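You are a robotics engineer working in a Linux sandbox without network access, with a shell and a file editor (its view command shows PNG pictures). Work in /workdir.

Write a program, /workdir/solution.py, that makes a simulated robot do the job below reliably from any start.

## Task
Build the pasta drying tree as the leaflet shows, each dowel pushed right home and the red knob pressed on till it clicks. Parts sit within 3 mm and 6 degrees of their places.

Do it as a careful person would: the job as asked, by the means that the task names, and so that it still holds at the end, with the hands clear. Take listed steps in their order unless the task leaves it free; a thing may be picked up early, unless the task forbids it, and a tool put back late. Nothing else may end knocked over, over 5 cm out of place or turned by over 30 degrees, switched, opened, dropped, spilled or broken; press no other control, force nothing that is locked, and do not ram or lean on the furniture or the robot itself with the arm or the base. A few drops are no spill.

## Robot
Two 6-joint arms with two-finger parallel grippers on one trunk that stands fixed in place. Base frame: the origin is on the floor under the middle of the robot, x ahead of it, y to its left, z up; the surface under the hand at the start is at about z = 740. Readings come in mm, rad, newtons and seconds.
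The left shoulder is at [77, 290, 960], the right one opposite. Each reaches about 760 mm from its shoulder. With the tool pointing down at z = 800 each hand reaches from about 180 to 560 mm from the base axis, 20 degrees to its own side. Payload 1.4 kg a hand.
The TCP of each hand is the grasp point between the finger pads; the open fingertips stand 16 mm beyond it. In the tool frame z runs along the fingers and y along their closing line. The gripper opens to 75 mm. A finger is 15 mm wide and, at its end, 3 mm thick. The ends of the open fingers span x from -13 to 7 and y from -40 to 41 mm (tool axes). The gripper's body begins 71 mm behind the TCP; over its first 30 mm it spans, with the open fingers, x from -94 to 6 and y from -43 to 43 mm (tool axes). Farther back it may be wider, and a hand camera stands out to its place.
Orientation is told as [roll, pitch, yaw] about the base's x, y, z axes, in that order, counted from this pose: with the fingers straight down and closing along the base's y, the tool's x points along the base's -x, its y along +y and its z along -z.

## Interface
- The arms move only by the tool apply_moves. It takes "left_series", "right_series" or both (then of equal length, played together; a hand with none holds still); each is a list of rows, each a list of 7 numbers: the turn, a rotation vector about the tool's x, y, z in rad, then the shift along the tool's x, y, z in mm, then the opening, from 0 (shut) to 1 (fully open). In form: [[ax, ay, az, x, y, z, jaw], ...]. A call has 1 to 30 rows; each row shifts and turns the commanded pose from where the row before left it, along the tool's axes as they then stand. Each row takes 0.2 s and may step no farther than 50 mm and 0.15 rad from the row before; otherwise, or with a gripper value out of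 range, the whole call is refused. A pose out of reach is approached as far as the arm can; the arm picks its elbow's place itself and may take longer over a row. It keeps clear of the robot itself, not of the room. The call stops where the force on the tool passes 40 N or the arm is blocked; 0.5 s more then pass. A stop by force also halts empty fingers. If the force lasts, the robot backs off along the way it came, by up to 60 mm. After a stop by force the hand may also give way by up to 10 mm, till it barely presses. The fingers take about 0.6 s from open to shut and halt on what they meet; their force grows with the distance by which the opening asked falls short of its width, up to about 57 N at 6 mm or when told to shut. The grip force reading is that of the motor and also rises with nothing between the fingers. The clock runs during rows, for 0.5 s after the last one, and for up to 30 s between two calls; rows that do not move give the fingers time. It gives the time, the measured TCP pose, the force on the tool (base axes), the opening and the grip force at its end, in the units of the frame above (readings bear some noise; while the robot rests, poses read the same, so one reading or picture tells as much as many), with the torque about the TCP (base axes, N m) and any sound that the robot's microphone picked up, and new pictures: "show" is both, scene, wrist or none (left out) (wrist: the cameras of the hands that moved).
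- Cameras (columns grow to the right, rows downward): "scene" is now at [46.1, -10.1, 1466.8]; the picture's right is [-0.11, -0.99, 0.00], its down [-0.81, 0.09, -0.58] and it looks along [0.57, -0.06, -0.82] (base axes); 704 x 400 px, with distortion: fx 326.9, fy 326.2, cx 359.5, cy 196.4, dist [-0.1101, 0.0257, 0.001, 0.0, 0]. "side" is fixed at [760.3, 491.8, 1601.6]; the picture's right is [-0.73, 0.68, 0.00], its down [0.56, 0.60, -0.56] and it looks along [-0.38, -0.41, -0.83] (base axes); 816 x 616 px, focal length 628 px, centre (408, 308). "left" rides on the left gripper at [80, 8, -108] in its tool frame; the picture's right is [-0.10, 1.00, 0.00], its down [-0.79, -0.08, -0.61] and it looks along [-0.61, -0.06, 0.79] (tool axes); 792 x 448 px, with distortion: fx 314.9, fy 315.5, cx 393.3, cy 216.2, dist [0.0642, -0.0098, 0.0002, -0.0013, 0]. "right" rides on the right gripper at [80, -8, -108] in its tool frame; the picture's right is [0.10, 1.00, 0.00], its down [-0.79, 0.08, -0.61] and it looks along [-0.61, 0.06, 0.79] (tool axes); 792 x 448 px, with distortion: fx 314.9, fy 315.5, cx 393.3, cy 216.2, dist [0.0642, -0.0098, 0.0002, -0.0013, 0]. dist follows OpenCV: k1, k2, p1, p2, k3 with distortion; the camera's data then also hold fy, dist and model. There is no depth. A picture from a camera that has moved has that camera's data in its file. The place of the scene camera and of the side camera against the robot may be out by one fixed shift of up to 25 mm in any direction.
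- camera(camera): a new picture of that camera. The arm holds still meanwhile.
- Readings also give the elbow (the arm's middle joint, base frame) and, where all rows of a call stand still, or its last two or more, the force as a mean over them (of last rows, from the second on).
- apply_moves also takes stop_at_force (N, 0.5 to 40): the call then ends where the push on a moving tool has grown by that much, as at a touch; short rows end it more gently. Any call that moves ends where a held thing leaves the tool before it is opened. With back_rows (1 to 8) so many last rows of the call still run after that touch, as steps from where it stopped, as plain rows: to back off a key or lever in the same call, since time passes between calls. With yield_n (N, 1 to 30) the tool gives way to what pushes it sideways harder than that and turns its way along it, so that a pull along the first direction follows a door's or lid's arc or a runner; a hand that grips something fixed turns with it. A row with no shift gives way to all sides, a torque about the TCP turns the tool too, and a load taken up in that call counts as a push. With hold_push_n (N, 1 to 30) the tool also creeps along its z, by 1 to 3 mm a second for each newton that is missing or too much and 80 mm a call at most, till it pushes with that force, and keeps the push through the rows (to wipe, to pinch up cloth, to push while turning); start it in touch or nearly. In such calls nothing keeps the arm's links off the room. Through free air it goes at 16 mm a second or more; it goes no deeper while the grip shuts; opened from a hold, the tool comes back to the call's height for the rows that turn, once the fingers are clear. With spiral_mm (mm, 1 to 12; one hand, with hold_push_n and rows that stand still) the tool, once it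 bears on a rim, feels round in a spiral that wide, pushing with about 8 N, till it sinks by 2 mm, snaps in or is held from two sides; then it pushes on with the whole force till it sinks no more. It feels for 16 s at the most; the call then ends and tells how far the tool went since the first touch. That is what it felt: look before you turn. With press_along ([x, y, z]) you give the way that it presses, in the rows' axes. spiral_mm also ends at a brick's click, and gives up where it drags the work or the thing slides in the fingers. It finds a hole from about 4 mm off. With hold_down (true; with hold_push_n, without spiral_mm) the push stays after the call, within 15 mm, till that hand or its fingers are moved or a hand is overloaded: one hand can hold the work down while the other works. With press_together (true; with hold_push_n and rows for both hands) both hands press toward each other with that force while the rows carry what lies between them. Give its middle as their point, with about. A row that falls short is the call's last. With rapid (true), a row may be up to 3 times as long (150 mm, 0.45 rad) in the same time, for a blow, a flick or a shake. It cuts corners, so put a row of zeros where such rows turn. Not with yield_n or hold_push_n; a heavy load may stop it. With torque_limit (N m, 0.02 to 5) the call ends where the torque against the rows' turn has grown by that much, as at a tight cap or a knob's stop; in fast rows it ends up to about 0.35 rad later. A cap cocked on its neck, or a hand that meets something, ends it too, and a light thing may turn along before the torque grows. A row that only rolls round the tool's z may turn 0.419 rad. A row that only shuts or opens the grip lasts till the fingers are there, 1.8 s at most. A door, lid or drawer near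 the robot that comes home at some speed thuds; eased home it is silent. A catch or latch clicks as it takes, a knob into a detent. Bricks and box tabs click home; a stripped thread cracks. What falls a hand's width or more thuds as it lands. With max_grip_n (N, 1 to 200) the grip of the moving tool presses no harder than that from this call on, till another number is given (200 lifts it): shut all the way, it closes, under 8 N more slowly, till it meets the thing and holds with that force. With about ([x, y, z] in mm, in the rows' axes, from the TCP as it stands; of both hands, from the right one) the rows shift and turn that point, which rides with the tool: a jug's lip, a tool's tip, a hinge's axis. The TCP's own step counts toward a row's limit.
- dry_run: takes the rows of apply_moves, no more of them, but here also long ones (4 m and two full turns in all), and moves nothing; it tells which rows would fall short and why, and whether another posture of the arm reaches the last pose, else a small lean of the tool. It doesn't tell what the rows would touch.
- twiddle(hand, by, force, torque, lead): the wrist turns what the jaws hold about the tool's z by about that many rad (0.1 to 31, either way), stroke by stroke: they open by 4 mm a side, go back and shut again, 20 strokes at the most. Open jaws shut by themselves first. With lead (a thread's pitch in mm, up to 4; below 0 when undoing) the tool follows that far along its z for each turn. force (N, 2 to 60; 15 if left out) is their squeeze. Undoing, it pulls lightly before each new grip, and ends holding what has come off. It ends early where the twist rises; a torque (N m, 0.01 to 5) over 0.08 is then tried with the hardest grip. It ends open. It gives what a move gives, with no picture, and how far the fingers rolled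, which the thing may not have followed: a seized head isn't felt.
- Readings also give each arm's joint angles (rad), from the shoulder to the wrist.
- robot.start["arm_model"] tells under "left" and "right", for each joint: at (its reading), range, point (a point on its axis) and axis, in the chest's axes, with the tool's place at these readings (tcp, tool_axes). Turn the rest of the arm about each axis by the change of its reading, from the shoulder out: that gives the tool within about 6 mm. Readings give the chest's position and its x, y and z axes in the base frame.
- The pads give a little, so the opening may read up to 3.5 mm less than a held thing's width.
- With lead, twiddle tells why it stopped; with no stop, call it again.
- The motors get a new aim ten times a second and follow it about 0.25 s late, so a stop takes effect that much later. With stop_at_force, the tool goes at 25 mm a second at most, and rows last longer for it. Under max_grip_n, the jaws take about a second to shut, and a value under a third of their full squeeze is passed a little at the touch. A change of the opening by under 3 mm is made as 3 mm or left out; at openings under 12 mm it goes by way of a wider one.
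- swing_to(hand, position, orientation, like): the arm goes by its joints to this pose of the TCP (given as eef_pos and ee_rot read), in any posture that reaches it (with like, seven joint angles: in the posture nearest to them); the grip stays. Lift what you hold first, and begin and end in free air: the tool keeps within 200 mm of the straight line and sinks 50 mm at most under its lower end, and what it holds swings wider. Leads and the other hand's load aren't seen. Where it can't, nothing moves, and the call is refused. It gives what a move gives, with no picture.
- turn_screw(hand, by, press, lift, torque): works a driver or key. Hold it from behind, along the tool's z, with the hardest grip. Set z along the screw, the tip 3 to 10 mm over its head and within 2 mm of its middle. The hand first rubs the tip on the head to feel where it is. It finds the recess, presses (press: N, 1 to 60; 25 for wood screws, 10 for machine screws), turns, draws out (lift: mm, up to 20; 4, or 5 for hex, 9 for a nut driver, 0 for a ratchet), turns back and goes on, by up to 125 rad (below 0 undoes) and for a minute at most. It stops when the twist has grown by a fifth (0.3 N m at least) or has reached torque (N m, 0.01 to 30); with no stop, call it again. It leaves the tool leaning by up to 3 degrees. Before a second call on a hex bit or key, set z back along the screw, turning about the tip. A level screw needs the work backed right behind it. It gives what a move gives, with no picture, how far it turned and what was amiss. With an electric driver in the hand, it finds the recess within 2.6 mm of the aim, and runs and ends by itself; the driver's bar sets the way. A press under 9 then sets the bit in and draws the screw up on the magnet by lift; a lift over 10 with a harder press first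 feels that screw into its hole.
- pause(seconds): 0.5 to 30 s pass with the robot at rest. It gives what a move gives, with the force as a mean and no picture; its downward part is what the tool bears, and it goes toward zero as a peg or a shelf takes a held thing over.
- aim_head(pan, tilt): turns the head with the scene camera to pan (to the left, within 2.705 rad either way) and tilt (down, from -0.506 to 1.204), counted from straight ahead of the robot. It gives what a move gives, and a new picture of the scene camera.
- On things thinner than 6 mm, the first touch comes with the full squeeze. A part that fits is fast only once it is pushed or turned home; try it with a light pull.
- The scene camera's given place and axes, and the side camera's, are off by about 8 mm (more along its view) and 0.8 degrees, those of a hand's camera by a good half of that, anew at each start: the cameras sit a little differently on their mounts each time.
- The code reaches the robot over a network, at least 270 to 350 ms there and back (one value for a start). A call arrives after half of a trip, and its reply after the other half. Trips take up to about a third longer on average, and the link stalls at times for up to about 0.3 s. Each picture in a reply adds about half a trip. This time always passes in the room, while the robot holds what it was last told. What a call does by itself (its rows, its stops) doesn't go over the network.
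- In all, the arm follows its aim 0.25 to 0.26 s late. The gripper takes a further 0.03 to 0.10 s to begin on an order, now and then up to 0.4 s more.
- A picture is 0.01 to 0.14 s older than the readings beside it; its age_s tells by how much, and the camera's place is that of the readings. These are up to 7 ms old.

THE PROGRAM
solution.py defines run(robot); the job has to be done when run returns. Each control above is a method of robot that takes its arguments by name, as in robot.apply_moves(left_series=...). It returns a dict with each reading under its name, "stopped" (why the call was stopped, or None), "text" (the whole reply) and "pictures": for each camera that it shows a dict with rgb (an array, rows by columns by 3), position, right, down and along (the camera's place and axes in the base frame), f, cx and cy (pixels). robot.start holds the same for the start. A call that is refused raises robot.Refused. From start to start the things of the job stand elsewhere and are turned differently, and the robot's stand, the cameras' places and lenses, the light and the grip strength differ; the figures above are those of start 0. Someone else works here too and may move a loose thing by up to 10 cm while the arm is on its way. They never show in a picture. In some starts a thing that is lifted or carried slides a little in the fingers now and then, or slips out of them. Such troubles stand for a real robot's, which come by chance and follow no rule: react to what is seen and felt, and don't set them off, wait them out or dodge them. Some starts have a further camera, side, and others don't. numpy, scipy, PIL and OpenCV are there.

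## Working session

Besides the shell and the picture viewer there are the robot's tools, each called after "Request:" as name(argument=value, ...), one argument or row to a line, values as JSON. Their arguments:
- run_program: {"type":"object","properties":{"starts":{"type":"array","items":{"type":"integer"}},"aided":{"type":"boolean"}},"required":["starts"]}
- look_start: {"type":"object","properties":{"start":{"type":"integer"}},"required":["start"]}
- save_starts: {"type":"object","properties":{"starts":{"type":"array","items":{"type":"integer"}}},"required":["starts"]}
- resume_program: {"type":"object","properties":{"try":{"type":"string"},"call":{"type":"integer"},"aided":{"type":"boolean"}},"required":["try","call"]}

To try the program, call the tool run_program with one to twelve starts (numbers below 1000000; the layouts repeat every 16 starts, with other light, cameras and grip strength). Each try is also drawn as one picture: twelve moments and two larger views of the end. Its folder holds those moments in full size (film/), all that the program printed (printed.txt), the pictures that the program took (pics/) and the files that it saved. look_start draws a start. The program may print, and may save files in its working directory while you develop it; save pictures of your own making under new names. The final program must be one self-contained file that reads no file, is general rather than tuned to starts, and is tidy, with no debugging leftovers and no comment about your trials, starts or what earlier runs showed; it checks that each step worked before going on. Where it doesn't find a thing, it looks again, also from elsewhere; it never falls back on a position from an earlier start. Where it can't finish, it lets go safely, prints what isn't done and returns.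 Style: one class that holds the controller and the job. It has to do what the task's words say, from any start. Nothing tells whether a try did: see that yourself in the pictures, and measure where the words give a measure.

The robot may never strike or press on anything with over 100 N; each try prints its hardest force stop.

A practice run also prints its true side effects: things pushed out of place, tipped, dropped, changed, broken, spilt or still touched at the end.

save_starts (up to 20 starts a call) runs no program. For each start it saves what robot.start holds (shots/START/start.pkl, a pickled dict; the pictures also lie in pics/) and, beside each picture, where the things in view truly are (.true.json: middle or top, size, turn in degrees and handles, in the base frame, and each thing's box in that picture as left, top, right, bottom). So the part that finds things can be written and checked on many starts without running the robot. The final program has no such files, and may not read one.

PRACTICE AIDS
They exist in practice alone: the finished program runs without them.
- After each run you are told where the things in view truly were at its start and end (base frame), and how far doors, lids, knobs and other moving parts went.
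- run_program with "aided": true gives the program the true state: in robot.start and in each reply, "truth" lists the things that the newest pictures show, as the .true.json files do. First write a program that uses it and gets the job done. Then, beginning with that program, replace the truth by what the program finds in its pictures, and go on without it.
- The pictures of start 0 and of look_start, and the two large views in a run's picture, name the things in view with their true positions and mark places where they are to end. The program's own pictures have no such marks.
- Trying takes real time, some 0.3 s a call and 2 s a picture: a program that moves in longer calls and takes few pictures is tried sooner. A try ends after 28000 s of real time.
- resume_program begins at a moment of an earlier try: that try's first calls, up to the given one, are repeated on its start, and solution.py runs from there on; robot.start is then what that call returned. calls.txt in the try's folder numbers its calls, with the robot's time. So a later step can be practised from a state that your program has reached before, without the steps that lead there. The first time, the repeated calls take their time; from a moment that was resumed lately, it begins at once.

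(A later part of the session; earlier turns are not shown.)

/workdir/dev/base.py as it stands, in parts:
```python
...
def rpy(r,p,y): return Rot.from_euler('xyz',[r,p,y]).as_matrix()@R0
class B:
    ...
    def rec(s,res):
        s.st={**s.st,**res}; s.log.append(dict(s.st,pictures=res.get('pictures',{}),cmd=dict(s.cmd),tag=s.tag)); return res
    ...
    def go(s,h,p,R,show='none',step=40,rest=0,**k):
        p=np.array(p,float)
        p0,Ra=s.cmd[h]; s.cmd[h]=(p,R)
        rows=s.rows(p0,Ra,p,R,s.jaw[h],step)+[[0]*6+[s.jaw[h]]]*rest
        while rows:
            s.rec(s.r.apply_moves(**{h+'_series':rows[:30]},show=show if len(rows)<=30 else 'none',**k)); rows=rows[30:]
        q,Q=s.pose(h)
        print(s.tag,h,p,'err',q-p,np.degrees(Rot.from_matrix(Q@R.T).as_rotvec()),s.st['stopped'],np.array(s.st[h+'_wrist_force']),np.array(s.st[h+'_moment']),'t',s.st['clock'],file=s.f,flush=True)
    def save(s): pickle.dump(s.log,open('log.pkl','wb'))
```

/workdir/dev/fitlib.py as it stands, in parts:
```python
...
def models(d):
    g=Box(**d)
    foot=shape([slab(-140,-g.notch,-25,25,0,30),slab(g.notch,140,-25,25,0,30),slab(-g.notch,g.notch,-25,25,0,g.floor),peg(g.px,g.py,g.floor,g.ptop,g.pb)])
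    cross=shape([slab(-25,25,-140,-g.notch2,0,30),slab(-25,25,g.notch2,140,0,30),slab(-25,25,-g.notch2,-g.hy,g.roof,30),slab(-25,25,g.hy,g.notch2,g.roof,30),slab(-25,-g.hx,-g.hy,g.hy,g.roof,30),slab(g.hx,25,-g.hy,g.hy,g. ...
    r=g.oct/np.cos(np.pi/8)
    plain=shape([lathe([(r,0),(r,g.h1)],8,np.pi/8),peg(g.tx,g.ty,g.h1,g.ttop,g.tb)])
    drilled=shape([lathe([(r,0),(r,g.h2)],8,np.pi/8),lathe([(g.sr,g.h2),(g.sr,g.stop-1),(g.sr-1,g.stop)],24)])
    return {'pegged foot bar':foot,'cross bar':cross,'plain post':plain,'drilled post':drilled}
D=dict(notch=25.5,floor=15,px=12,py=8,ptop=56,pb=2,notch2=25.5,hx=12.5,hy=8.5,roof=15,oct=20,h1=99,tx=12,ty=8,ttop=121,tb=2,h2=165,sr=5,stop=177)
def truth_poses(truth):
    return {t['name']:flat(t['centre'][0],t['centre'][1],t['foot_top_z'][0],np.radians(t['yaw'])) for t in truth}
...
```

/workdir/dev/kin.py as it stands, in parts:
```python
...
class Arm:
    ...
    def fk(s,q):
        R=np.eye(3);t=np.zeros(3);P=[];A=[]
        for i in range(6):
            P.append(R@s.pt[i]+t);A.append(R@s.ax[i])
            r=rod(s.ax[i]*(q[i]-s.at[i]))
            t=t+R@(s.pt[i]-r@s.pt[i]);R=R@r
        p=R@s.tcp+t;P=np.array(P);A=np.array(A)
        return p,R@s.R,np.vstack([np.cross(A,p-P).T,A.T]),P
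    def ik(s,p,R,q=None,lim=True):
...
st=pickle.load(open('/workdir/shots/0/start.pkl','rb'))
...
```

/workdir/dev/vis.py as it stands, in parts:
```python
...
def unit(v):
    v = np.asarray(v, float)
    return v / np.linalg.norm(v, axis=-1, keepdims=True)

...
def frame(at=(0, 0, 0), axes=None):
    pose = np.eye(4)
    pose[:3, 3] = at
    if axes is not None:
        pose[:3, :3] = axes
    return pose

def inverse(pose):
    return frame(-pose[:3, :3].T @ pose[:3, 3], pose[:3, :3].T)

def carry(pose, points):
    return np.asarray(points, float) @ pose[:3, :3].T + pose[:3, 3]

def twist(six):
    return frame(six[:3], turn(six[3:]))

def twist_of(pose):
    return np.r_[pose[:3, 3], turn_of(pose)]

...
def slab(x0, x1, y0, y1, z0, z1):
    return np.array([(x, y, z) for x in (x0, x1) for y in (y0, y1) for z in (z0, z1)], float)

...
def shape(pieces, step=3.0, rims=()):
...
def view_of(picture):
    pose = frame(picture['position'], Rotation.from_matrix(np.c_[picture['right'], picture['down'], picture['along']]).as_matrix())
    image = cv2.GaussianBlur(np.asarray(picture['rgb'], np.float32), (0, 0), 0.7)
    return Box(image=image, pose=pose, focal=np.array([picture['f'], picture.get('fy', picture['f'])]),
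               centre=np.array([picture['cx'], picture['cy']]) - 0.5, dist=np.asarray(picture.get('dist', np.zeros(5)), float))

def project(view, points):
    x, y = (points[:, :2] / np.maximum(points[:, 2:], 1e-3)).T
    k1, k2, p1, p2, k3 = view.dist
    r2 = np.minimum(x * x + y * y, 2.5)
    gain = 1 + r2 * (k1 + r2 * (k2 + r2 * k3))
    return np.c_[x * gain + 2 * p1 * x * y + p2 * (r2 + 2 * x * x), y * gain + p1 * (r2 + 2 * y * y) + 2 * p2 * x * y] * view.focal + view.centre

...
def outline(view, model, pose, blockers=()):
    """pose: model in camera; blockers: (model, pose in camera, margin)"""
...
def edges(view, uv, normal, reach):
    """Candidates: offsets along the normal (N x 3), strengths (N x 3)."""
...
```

```bash
cd /workdir/dev; python3 - <<'E'
s=open('vis.py').read()
s=s.replace("return v / np.linalg.norm(v, axis=-1, keepdims=True)","return v / np.maximum(np.linalg.norm(v, axis=-1, keepdims=True), 1e-12)")
s=s.replace("""    return Box(image=image, pose=pose,""","""    warmth = cv2.GaussianBlur((image[..., 0] - image[..., 2]) / (image.sum(2) + 30), (0, 0), 1.0)
    return Box(image=image, warmth=warmth, pose=pose,""")
s+='''
def unknown(pose, shift, tilt):
    """A pose to be fitted, with its spread along (mm) and about (degrees) its own axes."""
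    return Box(prior=pose.copy(), pose=pose.copy(), spread=np.r_[np.broadcast_to(shift, 3), np.radians(np.broadcast_to(tilt, 3))] + 1e-6)

def chain(links):
    pose = np.eye(4)
    for link in links:
        pose = pose @ getattr(link, 'pose', link)
    return pose

def sight(view, camera, model, body, blockers=()):
    return Box(view=view, camera=camera, model=model, body=body, blockers=blockers)

def trace(seen, unknowns):
    """The visible edge points of a sight and how they move in the picture with the unknowns."""
    back = inverse(chain(seen.camera))
    line = outline(seen.view, seen.model, back @ chain(seen.body), [(m, back @ chain(links), margin) for m, links, margin in seen.blockers])
    line.slopes = np.zeros((len(line.uv), 2, 6 * len(unknowns)))
    for links, sign in ((seen.camera, -1), (seen.body, 1)):
        for n, link in enumerate(links):
            for k in [k for k, u in enumerate(unknowns) if u is link]:
                own = back @ chain(links[:n + 1])
                for j in range(3):
                    for column, move in ((j, own[:3, j]), (j + 3, np.cross(own[:3, j], line.points - own[:3, 3]))):
                        line.slopes[:, :, 6 * k + column] += sign * (project(seen.view, line.points + 1e-4 * move) - line.uv) * 1e4
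    return line

def sample(image, uv):
    uv = uv.astype(np.float32)
    return cv2.remap(image, uv[..., 0], uv[..., 1], cv2.INTER_LINEAR, borderMode=cv2.BORDER_REPLICATE)

def shift_by(unknowns, step):
    for k, u in enumerate(unknowns):
        u.pose = u.pose @ twist(step[6 * k:6 * k + 6])

def hunt(sights, unknowns, seed=0):
    """Coarse search: the poses whose outlines best part warm wood from what is round it."""
    random = np.random.default_rng(seed)
    lines = [(s.view, trace(s, unknowns)) for s in sights]
    total = sum(l.rim.sum() for _, l in lines)
    if total < 10:
        return
    spread = np.concatenate([u.spread for u in unknowns])
    mean, root = np.zeros(len(spread)), np.diag(spread)
    picks = [np.flatnonzero(l.rim)[::max(1, total // 150)] for _, l in lines]
    for gap, count in ((5, 4000), (4, 1500), (3, 1000), (2.5, 800), (2, 600), (1.5, 600)):
        tries = mean + random.standard_normal((count, len(spread))) @ root.T
        score = -0.15 * np.sum((tries / spread) ** 2, 1)
        for (view, line), pick in zip(lines, picks):
            if len(pick):
                uv = line.uv[pick] + (tries @ line.slopes[pick].reshape(-1, len(spread)).T).reshape(count, -1, 2)
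                step = sample(view.warmth, uv - gap * line.normal[pick]) - sample(view.warmth, uv + gap * line.normal[pick])
                score += np.clip(step / 0.12, -1, 1).sum(1)
        best = tries[np.argsort(-score)[:max(30, 2 * len(spread))]]
        weight = np.linspace(1, 0.1, len(best)) ** 2
        mean = np.average(best, 0, weight)
        root = np.linalg.cholesky(1.5 * np.cov(best.T, aweights=weight) + 0.03 * root @ root.T)
    shift_by(unknowns, best[:5].mean(0))

def settle(sights, unknowns, reach=6):
    """Fits the unknown poses to the edges in the pictures. Notes on each sight the share of its edges that was found."""
    weight = np.concatenate([u.spread for u in unknowns]) ** -2.0
    for width in [w for w in (4, 3, 2, 1.4, 1, 0.7, 0.5, 0.5) if w <= reach / 1.5]:
        found = []
        for seen in sights:
            line = trace(seen, unknowns)
            seen.line, seen.count, seen.share = line, len(line.uv), 0.0
            if seen.count:
                offsets, strength = edges(seen.view, line.uv, line.normal, max(2, round(2 * width)))
                gaps = np.linalg.norm(line.uv[1:] - line.uv[:-1], axis=1)
                density = np.clip(np.r_[gaps, 3] / 3, 0.2, 1)
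                found.append((seen, np.einsum('nij,ni->nj', line.slopes, line.normal), offsets, np.clip(strength / 14 - 0.15, 0, 1) * (0.7 + 0.3 * strength / (strength.max(1, keepdims=True) + 1e-6)), density))
        stray = np.concatenate([twist_of(inverse(u.prior) @ u.pose) for u in unknowns])
        step = np.zeros(len(weight))
        for _ in range(4):
            normal, right = np.diag(weight), -weight * stray
            for seen, slopes, offsets, trust, density in found:
                miss = offsets - (slopes @ step)[:, None]
                fit = trust / (1 + (miss / (1.5 * width)) ** 2) ** 2
                best = np.argmax(fit, 1)[:, None]
                offset, miss, fit, trusted = (np.take_along_axis(a, best, 1)[:, 0] for a in (offsets, miss, fit, trust))
                w = fit * density / max(1.0, width) ** 2
                normal = normal + slopes.T @ (slopes * w[:, None])
                right = right + slopes.T @ (w * offset)
                seen.miss, seen.hit = miss, (np.abs(miss) < 1) & (trusted > 0.15)
                seen.share = np.average(seen.hit, weights=density * np.where(seen.line.rim, 1, 0.3))
            step = np.linalg.solve(normal, right)
        shift_by(unknowns, step)
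    doubt = np.linalg.inv(normal)
    for k, u in enumerate(unknowns):
        u.doubt = np.sqrt(np.diag(doubt))[6 * k:6 * k + 6]

FINGER_TIP = [(6.3, -0.9, 17), (6.3, 2.3, 17), (-3, -0.6, 17), (-3, 2.3, 17)]
FINGER_WAIST = [(6.3, 0.9, -13), (6.3, 7.5, -13), (-30, 0.8, -13), (-30, 7.5, -13)]
FINGER_ROOT = [(6.4, 3.7, -62), (6.4, 24, -52), (6.4, 24, -62), (-75, 3.7, -62), (-75, 24, -62)]

def gripper(gap):
    pieces = [slab(-94, 6.4, -50, 50, -120, -61)]
    for side in (-1, 1):
        pieces += [(np.array(a + b) + (0, gap / 2, 0)) * (1, side, 1) for a, b in ((FINGER_TIP, FINGER_WAIST), (FINGER_WAIST, FINGER_ROOT))]
    return Box(pieces=pieces, solids=[np.unique(np.round(ConvexHull(p).equations, 5), axis=0) for p in pieces])
'''
open('vis.py','w').write(s)
E
cat > t.py <<'E'
from fitlib import *
import glob,time
def tool(st,h): return frame(st[h+'_eef_pos'],Rotation.from_euler('xyz',st[h+'_ee_rot']).as_matrix()@np.diag([-1.,1,-1]))
MT=pickle.load(open('mounts.pkl','rb')); M=models(D); out=[]; ims=[]
for s in (0,2,7,10,12):
    T={}
    for f in glob.glob(f'/workdir/shots/{s}/pics/*.true.json'): T.update(truth_poses(json.load(open(f))['things']))
    for r in pickle.load(open(f'/workdir/runs/00{5 if s==12 else 6}_start{s}/log.pkl','rb'))[(18 if s==12 else 0):]:
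        for h,p in r.get('pictures',{}).items():
            if h not in('left','right') or h+'_eef_pos' not in r and s!=12: continue
            v=view_of(p)
            if h+'_eef_pos' in r: last=r
            t=time.time()
            tl=unknown(tool(last,h),5,2.5); G=gripper(last[h+'_finger_gap'])
            S=[sight(v,[tl,MT[s,h]],M[n],[T[n]],[(G,[tl],1.0)]+[(M[m],[T[m]],0) for m in M if m!=n]) for n in M]
            hunt(S,[tl]); settle(S,[tl])
            e=twist_of(inverse(tl.prior)@tl.pose); e[3:]=np.degrees(e[3:])
            n=sum(x.count for x in S); sh=sum(x.share*x.count for x in S)/max(n,1)
            if s in (2,): print(s,h,e,'n',n,'%.2f'%sh,tl.doubt[:3],np.array(last[h+'_joint angles'])[[0,1,3,4,5,6]],'%.2f'%(time.time()-t))
            out.append(dict(s=s,h=h,v=v,r=last,tool=tl.pose,share=sh,n=n,doubt=tl.doubt,T=T))
        if 'left_eef_pos' in r: last=r
print(np.array([o['share'] for o in out]))
pickle.dump(out,open('cal.pkl','wb'))
E
python3 t.py
```

```text
2 right [ 0.89  1.    2.74  0.17 -1.32 -4.53] n 1201 0.92 [0.13 0.26 0.12] [0.72 0.19 1.55 1.4  1.58 0.72] 0.15
2 left [-1.22  3.08  0.9  -1.29  0.46 -0.18] n 480 0.90 [0.21 0.2  0.58] [0.58 0.34 1.48 1.32 1.56 0.58] 0.12
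2 left [ 4.71 -1.4   1.9   0.71  1.5  -0.14] n 1000 0.90 [0.25 0.38 0.27] [ 0.71  0.37  1.29  1.02  1.51 -1.01] 0.16
2 left [ 4.29  2.8   2.33 -0.56  1.31  0.06] n 1099 0.88 [0.25 0.24 0.43] [ 0.79 -0.13  1.84  0.96  1.61 -0.1 ] 0.15
2 left [ 2.25  5.33  3.47 -1.69  0.92 -0.11] n 1117 0.91 [0.27 0.22 0.2 ] [0.98 0.63 0.86 1.4  1.57 0.46] 0.14
2 left [ 2.55  5.68  3.9  -1.62  1.01  0.13] n 1169 0.91 [0.28 0.26 0.19] [1.06 0.41 1.32 1.03 1.6  0.54] 0.15
2 left [ 2.81  0.22  2.22 -0.38  1.43  0.1 ] n 1051 0.92 [0.23 0.17 0.31] [ 0.64  0.6   1.04  1.24  1.57 -0.28] 0.15
2 left [-1.7   3.47  1.15 -1.52  0.12 -0.1 ] n 749 0.85 [0.27 0.31 0.68] [ 0.69 -0.01  1.68  1.24  1.58  0.91] 0.15
2 left [ 4.02 -2.16  2.32  0.76  1.56 -0.19] n 1359 0.90 [0.15 0.27 0.16] [ 0.78  0.53  1.17  1.16  1.51 -1.1 ] 0.17
2 left [ 2.99 -1.22  2.34  0.56  1.22  0.07] n 1186 0.95 [0.19 0.27 0.25] [ 0.47 -0.06  1.96  0.6   1.54 -0.68] 0.15
2 left [ 4.51  1.89  1.84 -0.27  1.68 -0.01] n 1326 0.88 [0.16 0.23 0.37] [ 0.97  0.14  1.59  1.2   1.61 -0.43] 0.15
2 left [ 0.41  2.7   1.62 -1.07  0.66  0.12] n 672 0.93 [0.24 0.29 0.52] [ 0.43 -0.08  1.77  1.25  1.5   0.48] 0.14
2 left [ 4.56 -2.41  1.05  0.92  1.38 -0.09] n 1365 0.91 [0.26 0.31 0.39] [ 0.91 -0.15  1.8   1.22  1.53 -1.25] 0.16
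2 left [-0.76  3.71  2.63 -1.1   0.4   0.24] n 586 0.78 [0.4  0.64 0.82] [0.65 0.23 1.46 1.31 1.6  0.75] 0.12
2 right [-0.54  0.09  0.69  0.97 -0.83 -4.49] n 731 0.91 [0.5  0.82 0.38] [ 0.44  0.19  1.43  1.21  1.51 -0.07] 0.12
2 right [ 1.76 -1.51  1.21 -0.41 -1.14 -4.77] n 740 0.97 [0.14 0.12 0.2 ] [-0.07  0.11  1.62  1.36  1.55  0.45] 0.13
2 right [-0.33 -0.68  0.04  0.86 -0.85 -4.36] n 1048 0.91 [0.25 0.15 0.5 ] [ 0.1  -0.74  2.15  1.15  1.61 -0.44] 0.14
2 right [-1.81 -0.14  0.02  1.28 -0.42 -4.24] n 759 0.94 [0.57 0.74 0.59] [ 0.46  0.41  1.18  1.39  1.61 -0.41] 0.13
2 right [ 2.66 -0.55  1.18 -0.2  -1.19 -4.78] n 719 0.96 [0.17 0.17 0.19] [0.31 0.19 1.41 1.42 1.54 0.76] 0.12
2 right [ 0.97 -0.8   1.09  0.21 -1.18 -4.82] n 894 0.89 [0.29 0.14 0.36] [ 0.1  -0.64  2.31  0.93  1.45  0.02] 0.14
2 right [ 0.87 -0.77  0.27  0.43 -0.93 -4.64] n 735 0.96 [0.14 0.15 0.45] [-0.01 -0.43  2.    1.08  1.43 -0.17] 0.13
2 right [ 1.39 -1.32  1.24 -0.29 -1.25 -4.43] n 1145 0.94 [0.16 0.12 0.13] [0.36 0.04 1.74 1.31 1.57 0.75] 0.15
2 right [-6.    5.15 -0.62  1.05  2.16 -4.74] n 409 0.98 [1.13 1.29 1.24] [-0.26  0.07  1.62  1.4   1.58  1.33] 0.12
2 right [-2.91  0.36  0.99  1.42 -0.35 -4.4 ] n 715 0.95 [0.95 0.86 0.53] [ 0.67 -0.06  1.84  1.12  1.59 -0.4 ] 0.12
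2 right [-3.97 -1.71  2.22  1.39  0.04 -4.45] n 605 0.92 [1.39 1.17 0.6 ] [ 0.77 -0.01  1.64  1.33  1.59 -0.81] 0.13
2 right [-1.28 -0.94  3.35  1.36 -0.57 -4.88] n 588 0.93 [1.31 1.04 0.47] [ 0.88 -0.26  1.98  1.04  1.5  -0.33] 0.11
[0.95 0.92 0.94 0.92 0.96 0.91 0.9  0.92 0.96 0.97 0.96 0.96 0.92 0.93 0.96 0.96 0.94 0.96 0.95 0.96 0.95 0.97 0.96 0.96 0.96 0.97 0.92 0.9  0.9  0.88 0.91 0.91 0.92 0.85 0.9  0.95 0.88 0.93 0.91
 0.78 0.91 0.97 0.91 0.94 0.96 0.89 0.96 0.94 0.98 0.95 0.92 0.93 0.9  0.92 0.94 0.86 0.92 0.92 0.99 0.98 0.95 0.94 0.96 0.88 0.9  0.96 0.87 0.75 0.96 0.89 0.92 0.92 0.91 0.9  0.96 0.89 0.89 0.96
 0.9  0.88 0.91 0.9  0.98 0.95 0.91 0.82 0.92 0.93 0.89 0.9  0.91 0.92 0.92 0.94 0.88 0.91 0.93 0.9  0.91 0.91 0.91 0.95 0.9  0.9  0.92 0.89 0.84 0.97 0.89 0.97 0.88]
```

```bash
cd /workdir/dev; cat > dims.py <<'E'
from fitlib import *
from kin import Arm,J
def tool(st,h): return frame(st[h+'_eef_pos'],Rotation.from_euler('xyz',st[h+'_ee_rot']).as_matrix()@np.diag([-1.,1,-1]))
MT=pickle.load(open('mounts.pkl','rb')); C=pickle.load(open('cal.pkl','rb'))
D.update(oct=19)
for rnd in range(4):
    M=models(D); keys=list(D); H=np.zeros((len(keys)+1,)*2); b=np.zeros(len(keys)+1)
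    M2={k:models({**D,k:D[k]+0.002}) for k in keys}
    for s in (0,2,7,10,12):
        cs=[c for c in C if c['s']==s]
        T={n:unknown(p,[.4,.4,0],[0,0,.4]) for n,p in cs[0]['T'].items() if n in M}
        S=[];U=list(T.values())
        for c in cs:
            tl=unknown(c['tool'],3,2);U.append(tl);c['u']=tl;G=gripper(c['r'][c['h']+'_finger_gap'])
            S+=[sight(c['v'],[tl,MT[s,c['h']]],M[n],[T[n]],[(G,[tl],1.5)]+[(M[m],[T[m]],0) for m in M if m!=n]) for n in M]
            for x,n in zip(S[-4:],M): x.name=n
        settle(S,U,reach=2.2)
        for c in cs: c['tool']=c['u'].pose; c['doubt']=c['u'].doubt; c['T2']={n:T[n].pose for n in T}
        N=6*len(U); K=len(keys)+1; A=np.zeros((N+K,N+K)); r=np.zeros(N+K); A[:N,:N]=np.diag(np.concatenate([u.spread for u in U])**-2.)
        for x in S:
            if not x.count: continue
            l=x.line; P=inverse(chain(x.camera))@chain(x.body); Jd=np.zeros((x.count,K))
            for j,k in enumerate(keys):
                m2=M2[k][x.name]
                from scipy.spatial import cKDTree
                d,i=cKDTree(np.c_[m2.points,m2.n1+m2.n2]).query(np.c_[x.model.points,x.model.n1+x.model.n2][l.idx])
                Jd[:,j]=np.sum((project(x.view,carry(P,m2.points[i]))-project(x.view,carry(P,x.model.points[l.idx])))*l.normal,1)/.002*(d<.02)
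            Jd[:,-1]=l.rim
            Jf=np.c_[np.einsum('nij,ni->nj',l.slopes,l.normal),Jd]; w=1/(1+(x.miss/1.)**2)**2*np.clip(np.r_[np.linalg.norm(np.diff(l.uv,axis=0),axis=1),3]/3,.1,1)
            A+=Jf.T@(Jf*w[:,None]); r+=Jf.T@(w*x.miss)
        X=np.linalg.solve(A[:N,:N],np.c_[A[:N,N:],r[:N]]); H+=A[N:,N:]-A[N:,:N]@X[:,:-1]; b+=r[N:]-A[N:,:N]@X[:,-1]
    d=np.linalg.solve(H+np.eye(len(H)),b)
    for j,k in enumerate(keys): D[k]=round(D[k]+1.3*d[j],2)
    print({k:float(v) for k,v in D.items()},'bias',d[-1])
for c in C: c.pop('u')
pickle.dump(C,open('cal2.pkl','wb'))
E
time python3 dims.py; cat > t.py <<'E'
from fitlib import *
from kin import Arm,J
def tool(st,h): return frame(st[h+'_eef_pos'],Rotation.from_euler('xyz',st[h+'_ee_rot']).as_matrix()@np.diag([-1.,1,-1]))
C=pickle.load(open('cal2.pkl','rb'))
for s in (0,2,7,10):
  am=pickle.load(open(f'/workdir/shots/{s}/start.pkl','rb'))['arm_model']
  for h in('left','right'):
    A=Arm(am[h]);Js=[];es=[];ws=[]
    for c in C:
        if c['s']==s and c['h']==h:
            Tr=tool(c['r'],h); _,_,Jm,_=A.fk(np.array(c['r'][h+'_joint angles'])[J])
            Jl=np.vstack([Tr[:3,:3].T@Jm[:3],Tr[:3,:3].T@Jm[3:]])
            Js.append(Jl);es.append(twist_of(inverse(Tr)@c['tool']));ws.append(1/np.hypot(c['doubt'],[.5]*3+[.002]*3))
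    Jl=np.vstack(Js);e=np.concatenate(es);w=np.concatenate(ws)
    for ex in (0,1):
        B=np.c_[Jl,np.tile(np.eye(6),(len(es),1))] if ex else Jl
        pr=np.r_[[1/.05]*6,[1/2.]*3,[1/.006]*3][:B.shape[1]]
        x=np.linalg.lstsq(np.vstack([B*w[:,None],np.diag(pr)]),np.r_[e*w,pr*0],rcond=None)[0];r=(e-B@x).reshape(-1,6)*[1,1,1,57.3,57.3,57.3]
        print(s,h,np.degrees(x[:6]),x[6:9],np.degrees(x[9:]),'res',np.median(np.abs(r),0)*1.48)
E
python3 t.py
```

```text
{'notch': 25.39, 'floor': 14.85, 'px': 12.11, 'py': 8.14, 'ptop': 56.22, 'pb': 1.95, 'notch2': 25.46, 'hx': 12.31, 'hy': 8.25, 'roof': 15.24, 'oct': 19.37, 'h1': 99.35, 'tx': 12.11, 'ty': 8.14, 'ttop': 121.46, 'tb': 2.03, 'h2': 165.24, 'sr': 5.07, 'stop': 177.13} bias -0.13908034210024567
{'notch': 25.37, 'floor': 14.83, 'px': 12.11, 'py': 8.17, 'ptop': 56.29, 'pb': 1.89, 'notch2': 25.46, 'hx': 12.32, 'hy': 8.25, 'roof': 15.19, 'oct': 19.87, 'h1': 99.43, 'tx': 12.15, 'ty': 8.18, 'ttop': 121.6, 'tb': 2.05, 'h2': 165.47, 'sr': 5.12, 'stop': 177.28} bias -0.13612222200942134
{'notch': 25.36, 'floor': 14.82, 'px': 12.11, 'py': 8.17, 'ptop': 56.32, 'pb': 1.87, 'notch2': 25.44, 'hx': 12.32, 'hy': 8.25, 'roof': 15.18, 'oct': 20.13, 'h1': 99.38, 'tx': 12.14, 'ty': 8.19, 'ttop': 121.57, 'tb': 2.05, 'h2': 165.47, 'sr': 5.07, 'stop': 177.38} bias -0.14083912096482212
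{'notch': 25.35, 'floor': 14.81, 'px': 12.11, 'py': 8.17, 'ptop': 56.32, 'pb': 1.86, 'notch2': 25.43, 'hx': 12.32, 'hy': 8.25, 'roof': 15.17, 'oct': 20.14, 'h1': 99.35, 'tx': 12.13, 'ty': 8.19, 'ttop': 121.58, 'tb': 2.05, 'h2': 165.48, 'sr': 5.02, 'stop': 177.43} bias -0.13849809462210674
0 left [ 0.54 -1.02  0.86 -0.75  0.58  0.47] [] [] res [0.32 1.27 2.37 0.15 0.16 0.15]
0 left [ 0.58 -0.33  0.56 -0.91  0.68  0.49] [ 1.35  0.43 -2.94] [ 0.17 -0.24 -0.02] res [0.57 1.15 1.62 0.21 0.1  0.15]
0 right [-1.35  0.22  0.24  1.11 -1.61  4.82] [] [] res [1.61 1.85 0.6  0.34 0.34 0.25]
0 right [-1.18  0.03 -0.34  1.93 -1.61  4.89] [ 0.08 -1.47  3.67] [ 0.06 -0.04  0.1 ] res [1.63 1.17 0.47 0.33 0.34 0.27]
2 left [-0.1   0.71 -0.58  1.24  0.84 -0.08] [] [] res [1.3  0.87 0.65 0.21 0.2  0.14]
2 left [-0.11  0.62 -0.62  1.35  0.91 -0.08] [-0.26 -0.27  0.76] [0.11 0.02 0.01] res [1.66 0.9  0.56 0.16 0.14 0.15]
2 right [ 0.97 -0.74  0.74 -0.96  0.79 -3.64] [] [] res [1.15 1.53 1.3  0.36 0.25 0.12]
2 right [ 0.7  -0.68  0.93 -1.31  0.64 -3.83] [ 0.95  1.07 -1.2 ] [ 0.14  0.11 -0.08] res [0.73 1.02 1.04 0.19 0.25 0.09]
7 left [-0.02 -1.86  1.82 -2.22 -0.89  1.97] [] [] res [2.49 3.66 2.02 0.28 0.53 0.27]
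7 left [ 0.12 -1.14  1.37 -2.35 -0.72  2.05] [ 2.95  0.37 -2.77] [ 0.12 -0.27 -0.05] res [2.44 3.35 1.41 0.47 0.62 0.27]
7 right [ 1.21 -0.09 -0.05 -0.44  2.66  0.51] [] [] res [1.47 0.67 1.77 0.36 0.5  0.19]
7 right [ 0.95 -0.03 -0.45 -0.15  2.46  0.28] [0.82 2.13 1.12] [ 0.16  0.07 -0.05] res [1.42 1.7  1.64 0.23 0.47 0.18]
10 left [ 0.72  1.   -0.6   1.57  3.11  1.12] [] [] res [0.89 1.7  2.48 0.4  0.27 0.34]
10 left [ 0.73  0.93 -0.66  1.86  2.81  1.11] [-1.08  0.85  0.84] [-0.33 -0.28 -0.03] res [1.03 1.71 2.6  0.26 0.27 0.34]
10 right [ 0.33 -0.18  0.37 -0.28  0.06 -2.62] [] [] res [0.74 0.71 1.02 0.41 0.16 0.17]
10 right [ 0.23 -0.07  0.67 -0.64 -0.05 -2.69] [-0.31  0.48 -1.87] [ 0.1  -0.07 -0.03] res [0.81 0.55 1.   0.4  0.13 0.15]
real	0m53.366s
user	1m21.525s
sys	0m1.763s
```

```bash
cd /workdir; cat dev/base.py > solution.py; cat >> solution.py <<'E'
def run(robot):
    b=B(robot); h='right'; R=rpy(0,-0.3,0.5); p=np.array([450,-300,850.])
    b.go(h,[400,-100,990],rpy(0,-0.2,0)); b.go(h,[450,-300,980],R); b.jaw[h]=0.1
    b.go(h,p,R)
    for ax in range(3):
        b.tag='step%d'%ax
        for d in (1,2,3,4,5,4,3,2,1,0):
            b.go(h,p+np.eye(3)[ax]*d,R)
    b.tag='dither'
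    for d in ([0,0,0],[1,0,0],[1,1,0],[1,1,1],[0,0,0]):
        q=p+d; b.go(h,q+[0,0,0],R)
        rows=[];last=np.zeros(6)
        for a in (4,-3.3,2.7,-2.1,1.6,-1.1,.6,0):
            cur=a*np.array([.003,.003,.003,1,1,1]); rows+=[[float(v) for v in cur-last]+[0.1]]; last=cur
        b.rec(robot.apply_moves(right_series=rows)); b.go(h,q,R)
    b.tag='press'
    for z in (790,770,760,755,750,745,740,735,730,720,710):
        b.go(h,[450,-300,z],R,step=5,rest=3)
    b.tag='side'
    for y in (-305,-310,-320,-330,-300):
        b.go(h,[450,y,710],R,step=5,rest=3)
    for x in (455,460,470,450):
        b.go(h,[x,-300,710],R,step=5,rest=3)
    b.tag='up'
    b.go(h,[450,-300,790],R,step=10,rest=3)
    def say(r): print(r['text'].split('\nleft_eef')[0],r['stopped'],r['right_eef_pos'],r['right_wrist_force'],[k for k in r if 'left' not in k and 'right' not in k],r['text'].split('head pan')[1],file=b.f)
    dn=[float(v) for v in R.T@[0,0,-1]]
    say(b.rec(robot.apply_moves(right_series=[[0,0,0]+[5*v for v in dn]+[.1]]*12,stop_at_force=6)))
    say(b.rec(robot.apply_moves(right_series=[[0,0,0]+[-5*v for v in dn]+[.1]]*2)))
    say(b.rec(robot.apply_moves(right_series=[[0]*6+[.1]]*15,hold_push_n=20,press_along=dn)))
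    say(b.rec(robot.pause(seconds=1)))
    say(b.rec(robot.apply_moves(right_series=[[0,0,0]+[-5*v for v in dn]+[.1]]*2)))
    say(b.rec(robot.apply_moves(right_series=[[0]*6+[.1]]*15,hold_push_n=20,press_along=dn,hold_down=True)))
    say(b.rec(robot.pause(seconds=1)))
    say(b.rec(robot.apply_moves(right_series=[[0,0,0]+[-5*v for v in dn]+[.1]]*2)))
    say(b.rec(robot.apply_moves(right_series=[[0]*6+[.1]]*5,hold_push_n=20,press_along=dn,spiral_mm=4)))
    say(b.rec(robot.apply_moves(right_series=[[0,0,0]+[-5*v for v in dn]+[.1]]*4)))
    b.save()
E
```

```text
(no output)
```

Request:
run_program(
  starts=[4],
)

```text
start 4: the program ran to its end; ended at 139 s after 79 calls; force stops 0; side effects: none; picture: runs/007_start4/film.png
truly, at the start (base frame, mm): pegged foot bar middle [643.0, -41.0, 768.0], turned 90.0 degrees; cross bar middle [238.0, 52.0, 755.0], turned -178.0 degrees; plain post middle [414.0, -80.0, 800.0], turned 30.0 degrees; drilled post middle [319.0, -350.0, 828.0], turned -95.0 degrees; dowel middle [216.0, 374.0, 761.0], turned -96.0 degrees; dowel middle [256.0, 370.0, 761.0], turned -96.0 degrees; dowel middle [295.0, 366.0, 761.0], turned -96.0 degrees; dowel middle [335.0, 362.0, 761.0], turned -96.0 degrees; dowel middle [375.0, 358.0, 761.0], turned -96.0 degrees; dowel middle [415.0, 354.0, 761.0], turned -96.0 degrees; dowel middle [455.0, 350.0, 761.0], turned -96.0 degrees; dowel middle [494.0, 346.0, 761.0], turned -96.0 degrees; top knob middle [301.0, -256.0, 758.0], turned -10.0 degrees; dowel rest middle [355.0, 360.0, 751.0], turned -96.0 degrees
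truly, at the end (base frame, mm): pegged foot bar middle [643.0, -41.0, 768.0], turned 90.0 degrees; cross bar middle [238.0, 52.0, 755.0], turned -178.0 degrees; plain post middle [414.0, -80.0, 800.0], turned 30.0 degrees; drilled post middle [319.0, -350.0, 828.0], turned -95.0 degrees; dowel middle [216.0, 374.0, 761.0], turned -96.0 degrees; dowel middle [256.0, 370.0, 761.0], turned -96.0 degrees; dowel middle [295.0, 366.0, 761.0], turned -96.0 degrees; dowel middle [335.0, 362.0, 761.0], turned -96.0 degrees; dowel middle [375.0, 358.0, 761.0], turned -96.0 degrees; dowel middle [415.0, 354.0, 761.0], turned -96.0 degrees; dowel middle [455.0, 350.0, 761.0], turned -96.0 degrees; dowel middle [494.0, 346.0, 761.0], turned -96.0 degrees; top knob middle [301.0, -256.0, 758.0], turned -10.0 degrees; dowel rest middle [355.0, 360.0, 751.0], turned -96.0 degrees
```

```bash
cd /workdir; d=$(ls -d runs/*|tail -1); cat $d/notes.txt | sed 's/ None//; s/  */ /g; s/right //' | cut -c1-330
```

```text
 [ 400. -100. 990.] err [0.8 0.6 1.6] [ 0.56 -0.06 -0.17] [-2.8 -1.8 -0.7] [ 0.02 -0.01 -0.03] t 1.4
 [ 450. -300. 980.] err [-3.6 -0.2 0.9] [-0.28 0.17 -0.11] [-2.7 0.5 -0.2] [-0.01 -0.02 -0.03] t 3.4
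 [ 450. -300. 850.] err [1.2 0.3 1.8] [-0.2 -0.44 0.05] [ 0.7 -0.1 0.3] [ 0. 0.02 -0.02] t 5.1
step0 [ 451. -300. 850.] err [-0.2 1.2 1. ] [-0.18 -0.23 0.09] [ 0. -0.8 -0.6] [ 0. -0.04 -0.01] t 6.1
step0 [ 452. -300. 850.] err [-0.7 0.2 0.5] [-0.18 -0.23 0.09] [-2.2 0. -0.1] [-0.01 0.04 -0.02] t 7.2
step0 [ 453. -300. 850.] err [-0.6 0.6 0.6] [-0.23 -0.39 0.05] [-0.6 0.4 0. ] [-0.03 -0.04 -0.05] t 8.3
step0 [ 454. -300. 850.] err [0. 1. 0.6] [-0.23 -0.39 0.22] [-2.7 0.5 0. ] [-0.01 -0.02 0. ] t 9.4
step0 [ 455. -300. 850.] err [-1. 0.2 0.6] [-0.23 -0.39 0.17] [-1.1 -0.1 0.7] [-0.03 -0.01 -0.03] t 10.4
step0 [ 454. -300. 850.] err [ 0.1 -0.1 1. ] [-0.23 -0.39 0.17] [-2. 0.5 -1.6] [-0.04 0. 0. ] t 11.5
step0 [ 453. -300. 850.] err [0.4 1.5 1.1] [-0.23 -0.39 0.22] [ 1.8 -0.6 -0.1] [ 0. -0.01 -0.01] t 12.6
step0 [ 452. -300. 850.] err [1.5 0.2 0.8] [-0.28 -0.28 0.11] [0.9 0.4 0.7] [-0.03 0. 0.01] t 13.7
step0 [ 451. -300. 850.] err [-0.2 0.2 -1.5] [-0.18 0.1 0.14] [ 0.1 -0.1 0.5] [-0.01 -0.01 0. ] t 14.8
step0 [ 450. -300. 850.] err [-0.2 -0.1 -1.3] [-0.26 0.25 0.14] [ 0.1 -0.3 0. ] [ 0. -0.02 -0.02] t 15.8
step1 [ 450. -299. 850.] err [-0.4 -0.4 -1.5] [-0.26 0.25 0.2 ] [ 0.2 0. -0.5] [-0.02 -0.01 0.01] t 16.9
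step1 [ 450. -298. 850.] err [-0.4 -1. -1.5] [-0.26 0.25 0.2 ] [0.1 0.3 0.6] [ 0. 0.01 -0.04] t 18.0
step1 [ 450. -297. 850.] err [-0.2 -1. -1.4] [-0.19 0.22 0.33] [0.9 0.5 0.1] [-0.03 -0.02 -0.01] t 19.1
step1 [ 450. -296. 850.] err [-0.3 -1.5 -1.4] [-0.19 0.22 0.33] [0.6 0.3 0.6] [-0.03 -0.01 0.01] t 20.1
step1 [ 450. -295. 850.] err [-0.4 -2.2 -1.5] [-0.19 0.22 0.33] [ 1. -0.4 -0.4] [0. 0.01 0.01] t 21.2
step1 [ 450. -296. 850.] err [-0.5 -1.2 -1.5] [-0.19 0.22 0.33] [1.1 0.1 0.1] [ 0. -0.01 0.03] t 22.3
step1 [ 450. -297. 850.] err [-0.5 -0.8 -1.5] [-0.14 0.25 0.23] [ 0.9 0.3 -0.2] [-0.01 0.03 0. ] t 23.3
step1 [ 450. -298. 850.] err [-0.5 -0.8 -1.4] [-0.14 0.25 0.17] [1.1 0.5 0. ] [-0.02 -0.03 -0.03] t 24.4
step1 [ 450. -299. 850.] err [-0.5 -0.3 -1.5] [-0.23 0.2 0.14] [ 0.1 -0.5 -0.3] [ 0.03 0.02 -0.01] t 25.4
step1 [ 450. -300. 850.] err [-0.9 0.3 -2. ] [-0.23 0.2 0.14] [ 1.3 -0.3 0.3] [-0.03 0.02 0. ] t 26.5
step2 [ 450. -300. 851.] err [-1.1 1.3 -2.5] [-0.29 0.3 0.31] [ 2.4 -1.5 -0.2] [0.01 0.04 0. ] t 27.6
step2 [ 450. -300. 852.] err [-1.6 0. -3.6] [-0.25 0.45 0.11] [ 0.1 0.4 -0.8] [-0.01 0.01 0.02] t 28.6
step2 [ 450. -300. 853.] err [-1.7 0.1 -3.2] [-0.29 0.3 0.14] [ 0.2 0.1 -1.1] [ 0.01 0.01 -0.02] t 29.7
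step2 [ 450. -300. 854.] err [-1.6 0. -4.3] [-0.19 0.35 0.17] [-0.3 -0.3 -1. ] [ 0.05 0.02 -0.02] t 30.8
step2 [ 450. -300. 855.] err [-1.6 -0.3 -3.8] [-0.25 0.45 0.11] [-2. 0. -1.3] [ 0.03 -0.04 -0.03] t 31.8
step2 [ 450. -300. 854.] err [-1.4 0.6 -2.6] [-0.24 0.33 0.21] [ 2.1 0.4 -0.4] [-0.01 0.04 0.01] t 32.9
step2 [ 450. -300. 853.] err [-1.4 0.3 -1.9] [-0.19 0.35 0.17] [ 0. -0.1 0.2] [ 0.01 -0.03 -0.02] t 34.0
step2 [ 450. -300. 852.] err [-1.4 0.3 -0.8] [-0.19 0.35 0.17] [ 0.3 0.2 -0.1] [-0.02 0.04 0.01] t 35.1
step2 [ 450. -300. 851.] err [-1.1 0.5 -0.1] [-0.24 0.33 0.21] [-0.5 0.2 -1.2] [-0.01 -0.02 0.02] t 36.1
step2 [ 450. -300. 850.] err [-0.7 -0.2 0.4] [-0.27 0.05 0.1 ] [ 1. 0.1 -0.1] [ 0.02 0.08 -0.02] t 37.2
dither [ 450. -300. 850.] err [-1. 0.3 0.1] [-0.18 0.1 0.2 ] [ 0.4 -0.1 0.5] [-0.03 -0.02 -0.03] t 38.3
dither [ 450. -300. 850.] err [0.4 1.1 0.8] [-0.12 -0. 0.14] [ 0.5 0. -0.3] [-0.02 -0.03 0. ] t 41.9
dither [ 451. -300. 850.] err [-0.6 1.2 0.7] [-0.12 -0. 0.14] [-0.2 -0.1 -0.3] [ 0.03 0.01 -0.03] t 43.0
dither [ 451. -300. 850.] err [-0.9 0.9 0.3] [-0.05 0.1 -0.06] [-0.3 0.3 0.1] [-0.01 -0.03 -0.03] t 46.5
dither [ 451. -299. 850.] err [-0.9 -0.1 0.3] [-0.05 0.1 -0.06] [ 0.6 -0.1 0.2] [-0.03 -0.01 -0.03] t 47.5
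dither [ 451. -299. 850.] err [ 0. -0.4 0.1] [ 0.04 0.15 -0.02] [-0.2 0.9 0. ] [ 0.02 -0.03 0.01] t 51.1
dither [ 451. -299. 851.] err [ 0. -0.3 -0.8] [ 0.04 0.15 -0.02] [-0.1 0.1 0.2] [0.04 0.02 0.01] t 52.1
dither [ 451. -299. 851.] err [-1.1 -0.4 -1. ] [ 0.11 0.26 -0.16] [0.3 0.2 0.3] [0. 0.02 0. ] t 55.7
dither [ 450. -300. 850.] err [ 0.2 0.2 -0.1] [ 0.12 0.13 -0.24] [0.2 0.6 0.1] [ 0.01 0.01 -0.02] t 56.8
dither [ 450. -300. 850.] err [-1.1 -0.7 -1.5] [-0.04 0.3 -0.14] [ 0. 0.2 -1.2] [-0.02 0. 0. ] t 60.3
press [ 450. -300. 790.] err [ 0.5 -0.5 2. ] [-0.07 -0.1 -0.09] [-0.4 -0.6 0.4] [ 0.01 -0.03 -0.02] t 64.2
press [ 450. -300. 770.] err [0.2 0. 2.8] [-0.04 -0.15 -0.09] [-0.2 -0.9 1.1] [ 0. -0.02 0.01] t 66.5
press [ 450. -300. 760.] err [ 0.1 -0.3 2.5] [-0.04 -0.15 -0.09] [ 0.1 -0.2 0.7] [-0.03 0.02 0.01] t 68.3
press [ 450. -300. 755.] err [-0.2 0.1 7. ] [-0.04 -0.15 -0.09] [-0.9 0. 4.2] [-0.05 0.02 0.01] t 70.0
press [ 450. -300. 750.] err [-0.1 -0.5 11.1] [-0.04 -0.15 -0.09] [-1.7 0.3 7.2] [-0.04 0.04 -0.03] t 71.7
press [ 450. -300. 745.] err [-0.3 0. 15.4] [-0.16 -0.16 -0.13] [-3.3 -0.2 10.3] [-0.07 0.07 0. ] t 73.4
press [ 450. -300. 740.] err [-0.3 -0.4 19.9] [-0.16 -0.16 -0.13] [-3.9 -0.6 12.5] [-0.12 0.05 -0.02] t 75.0
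press [ 450. -300. 735.] err [-0.3 -0.4 24.4] [-0.1 -0.05 -0.21] [-4.3 0.1 15.5] [-0.11 0.08 -0.04] t 76.7
press [ 450. -300. 730.] err [ 0. -0.3 28.9] [-0.08 0.15 -0.34] [-4.4 0.1 16.8] [-0.13 0.1 0. ] t 78.3
press [ 450. -300. 720.] err [ 0. -0.6 37.3] [-0.09 0.4 -0.42] [-6.4 0.5 23.7] [-0.18 0.18 0.02] t 80.2
press [ 450. -300. 710.] err [ 0.2 -0.2 45.9] [-0.16 0.76 -0.68] [-7.6 0.7 29.6] [-0.21 0.2 0. ] t 82.0
side [ 450. -305. 710.] err [ 0.3 3.2 45.8] [-0.22 0.99 -0.83] [-6.8 1.4 28.6] [-0.2 0.24 -0.04] t 83.7
side [ 450. -310. 710.] err [ 0.5 6.6 46.1] [ 0.84 1.1 -0.76] [-6.7 2.2 30. ] [-0.22 0.25 -0.08] t 85.4
side [ 450. -320. 710.] err [ 0.7 14.5 46.4] [ 2.95 0.98 -0.58] [-5.7 4. 27.6] [-0.19 0.27 -0.04] t 87.3
side [ 450. -330. 710.] err [ 0.9 22.3 46.7] [ 5.09 0.98 -0.46] [-6.2 4.4 29.2] [-0.09 0.24 -0.09] t 89.1
side [ 450. -300. 710.] err [ 0.6 -0.1 46.2] [ 0.4 1.12 -0.88] [-5.6 0.3 29.4] [-0.2 0.29 -0.03] t 91.8
side [ 455. -300. 710.] err [-4.1 -0.2 45.8] [ 0.28 1.7 -0.95] [-6.8 0.7 27.7] [-0.2 0.24 -0.03] t 93.5
side [ 460. -300. 710.] err [-8.7 0. 45.4] [ 0.19 2.7 -1.02] [-6.8 0.2 28.8] [-0.17 0.28 -0.05] t 95.2
side [ 470. -300. 710.] err [-17.7 0.1 44.4] [ 0.18 4.76 -1.07] [-7.3 0.8 28.3] [-0.2 0.25 -0.03] t 97.0
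side [ 450. -300. 710.] err [ 0.7 -0.4 46. ] [ 0.18 1.07 -1.18] [-4.9 0.4 29.2] [-0.19 0.25 -0.08] t 99.3
up [ 450. -300. 790.] err [-3.2 -0.7 -3.9] [-0. 0.58 -0.43] [ 1.2 -1.1 -0.1] [-0.01 0.02 -0.01] t 102.3
clock: 105.0 stopped in row 9 (hand): the force on the tool changed by as much as was asked; the commanded pose now lies on the row's line, as far along as the tool got [449.0, -300.4, 762.6] [0.5, -0.1, 2.7] ['stopped', 'text', 'clock', 'chest position', 'chest axes', 'head pan, tilt', 'pictures'] , tilt: [0.129, 1.075]
stopped in row 9 (hand): the force on the tool changed by as much as was asked; the commanded pose now lies on the row's line, as far along as the tool got
clock: 106.2 [446.2, -300.3, 766.9] [0.3, 0.0, -1.2] ['stopped', 'text', 'clock', 'chest position', 'chest axes', 'head pan, tilt', 'pictures'] , tilt: [0.129, 1.075]
clock: 110.1 [450.5, -300.6, 758.3] [-5.1, -0.4, 18.9] ['stopped', 'text', 'clock', 'chest position', 'chest axes', 'head pan, tilt', 'pictures'] , tilt: [0.129, 1.075]
clock: 111.9 [450.5, -300.6, 758.3] [-5.5, -0.6, 19.1] ['stopped', 'text', 'clock', 'chest position', 'chest axes', 'head pan, tilt', 'pictures'] , tilt: [0.129, 1.075]
clock: 113.2 [450.5, -300.7, 759.8] [-2.7, 1.0, 13.9] ['stopped', 'text', 'clock', 'chest position', 'chest axes', 'head pan, tilt', 'pictures'] , tilt: [0.129, 1.075]
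clock: 117.0 [450.5, -300.8, 758.1] [-5.6, 0.8, 20.2] ['stopped', 'text', 'clock', 'chest position', 'chest axes', 'head pan, tilt', 'pictures'] , tilt: [0.129, 1.075]
clock: 118.9 [450.5, -300.8, 758.1] [-5.5, 1.4, 20.7] ['stopped', 'text', 'clock', 'chest position', 'chest axes', 'head pan, tilt', 'pictures'] , tilt: [0.129, 1.075]
clock: 120.2 [450.7, -299.8, 759.4] [-3.6, 0.9, 15.5] ['stopped', 'text', 'clock', 'chest position', 'chest axes', 'head pan, tilt', 'pictures'] , tilt: [0.129, 1.075]
clock: 137.2 [450.6, -301.7, 760.7] [-3.3, 1.2, 9.2] ['stopped', 'text', 'clock', 'chest position', 'chest axes', 'head pan, tilt', 'pictures'] , tilt: [0.129, 1.075]
clock: 138.9 [450.3, -302.4, 763.1] [0.1, 1.1, -0.3] ['stopped', 'text', 'clock', 'chest position', 'chest axes', 'head pan, tilt', 'pictures'] , tilt: [0.129, 1.075]
```

```bash
cd /workdir/dev; cat > t.py <<'E'
from kin import *
log=pickle.load(open('/workdir/runs/007_start4/log.pkl','rb'))
A=Arm(log[0]['arm_model']['right']);h='right'
X=[];Y=[]
np.set_printoptions(precision=3)
for i,r in enumerate(log):
    if r['tag'] in('press','side','step0'):
        q=np.array(r[h+'_joint angles'])[J]; p,R,Jm,_=A.fk(q)
        qc,_,_=A.ik(*r['cmd'][h],q)
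        tau=Jm.T@np.r_[np.array(r[h+'_wrist_force'])/1000,r[h+'_moment']]
        if r['tag']=='step0': print(q,q-qc,p-r[h+'_eef_pos'])
        else:
            X.append(q-qc);Y.append(tau)
            if len(X)%3==0: print(r['tag'],q-qc,tau)
X=np.array(X);Y=np.array(Y)
print([np.polyfit(X[:,j],Y[:,j],1) for j in range(6)])
E
python3 t.py
```

```text
[-0.003  0.447  1.789  0.637  1.431 -0.487] [ 0.006 -0.006  0.006 -0.005  0.005  0.003] [-0.168  0.423 -0.192]
[-0.007  0.45   1.785  0.637  1.429 -0.489] [ 0.002 -0.007  0.008 -0.007  0.003  0.001] [0.439 0.111 0.227]
[-0.005  0.452  1.782  0.637  1.431 -0.489] [ 0.004 -0.008  0.01  -0.008  0.005  0.001] [0.16  0.155 0.149]
[-0.005  0.457  1.773  0.639  1.431 -0.49 ] [ 0.004 -0.007  0.006 -0.008  0.005 -0.001] [ 0.666 -0.294  0.545]
[-0.007  0.457  1.773  0.639  1.431 -0.49 ] [ 0.002 -0.01   0.011 -0.01   0.005 -0.001] [ 0.667 -0.283  0.545]
[-0.007  0.457  1.773  0.641  1.429 -0.49 ] [ 0.002 -0.007  0.006 -0.006  0.003 -0.001] [0.082 0.355 0.096]
[-0.003  0.456  1.775  0.641  1.431 -0.489] [ 0.006 -0.004  0.003 -0.005  0.005  0.   ] [ 0.174  0.037 -0.151]
[-0.007  0.457  1.775  0.641  1.429 -0.49 ] [ 0.002  0.    -0.002 -0.003  0.003 -0.   ] [-0.01   0.06  -0.219]
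[-0.007  0.457  1.784  0.641  1.429 -0.49 ] [ 0.002  0.004  0.001 -0.001  0.003 -0.   ] [-0.437  0.082 -0.218]
[-0.007  0.454  1.787  0.641  1.429 -0.49 ] [ 0.002  0.004 -0.001  0.001  0.003 -0.   ] [-0.149  0.387 -0.07 ]
press [-0.    -0.007  0.002  0.003  0.002  0.001] [-0.068 -0.259 -0.172 -0.023  0.058 -0.024]
press [-0.    -0.042 -0.004  0.044  0.003  0.001] [-0.079 -3.083 -0.771  0.601  0.073  0.051]
press [-0.    -0.075 -0.016  0.093  0.003  0.007] [ 0.038 -5.239 -1.652  0.746  0.058  0.076]
side [ 0.01  -0.115 -0.033  0.163  0.01   0.024] [ 0.494 -8.958 -2.906  1.285 -0.098  0.222]
side [ 0.019 -0.117 -0.031  0.161 -0.078  0.048] [ 1.582 -9.27  -3.176  1.22  -1.102  0.524]
side [-0.001 -0.117 -0.026  0.188  0.002  0.016] [ 0.028 -9.024 -2.838  1.528  0.043  0.228]
[array([74.098,  0.054]), array([80.793,  0.339]), array([86.474, -0.322]), array([7.328, 0.061]), array([14.608, -0.013]), array([10.209,  0.024])]
```

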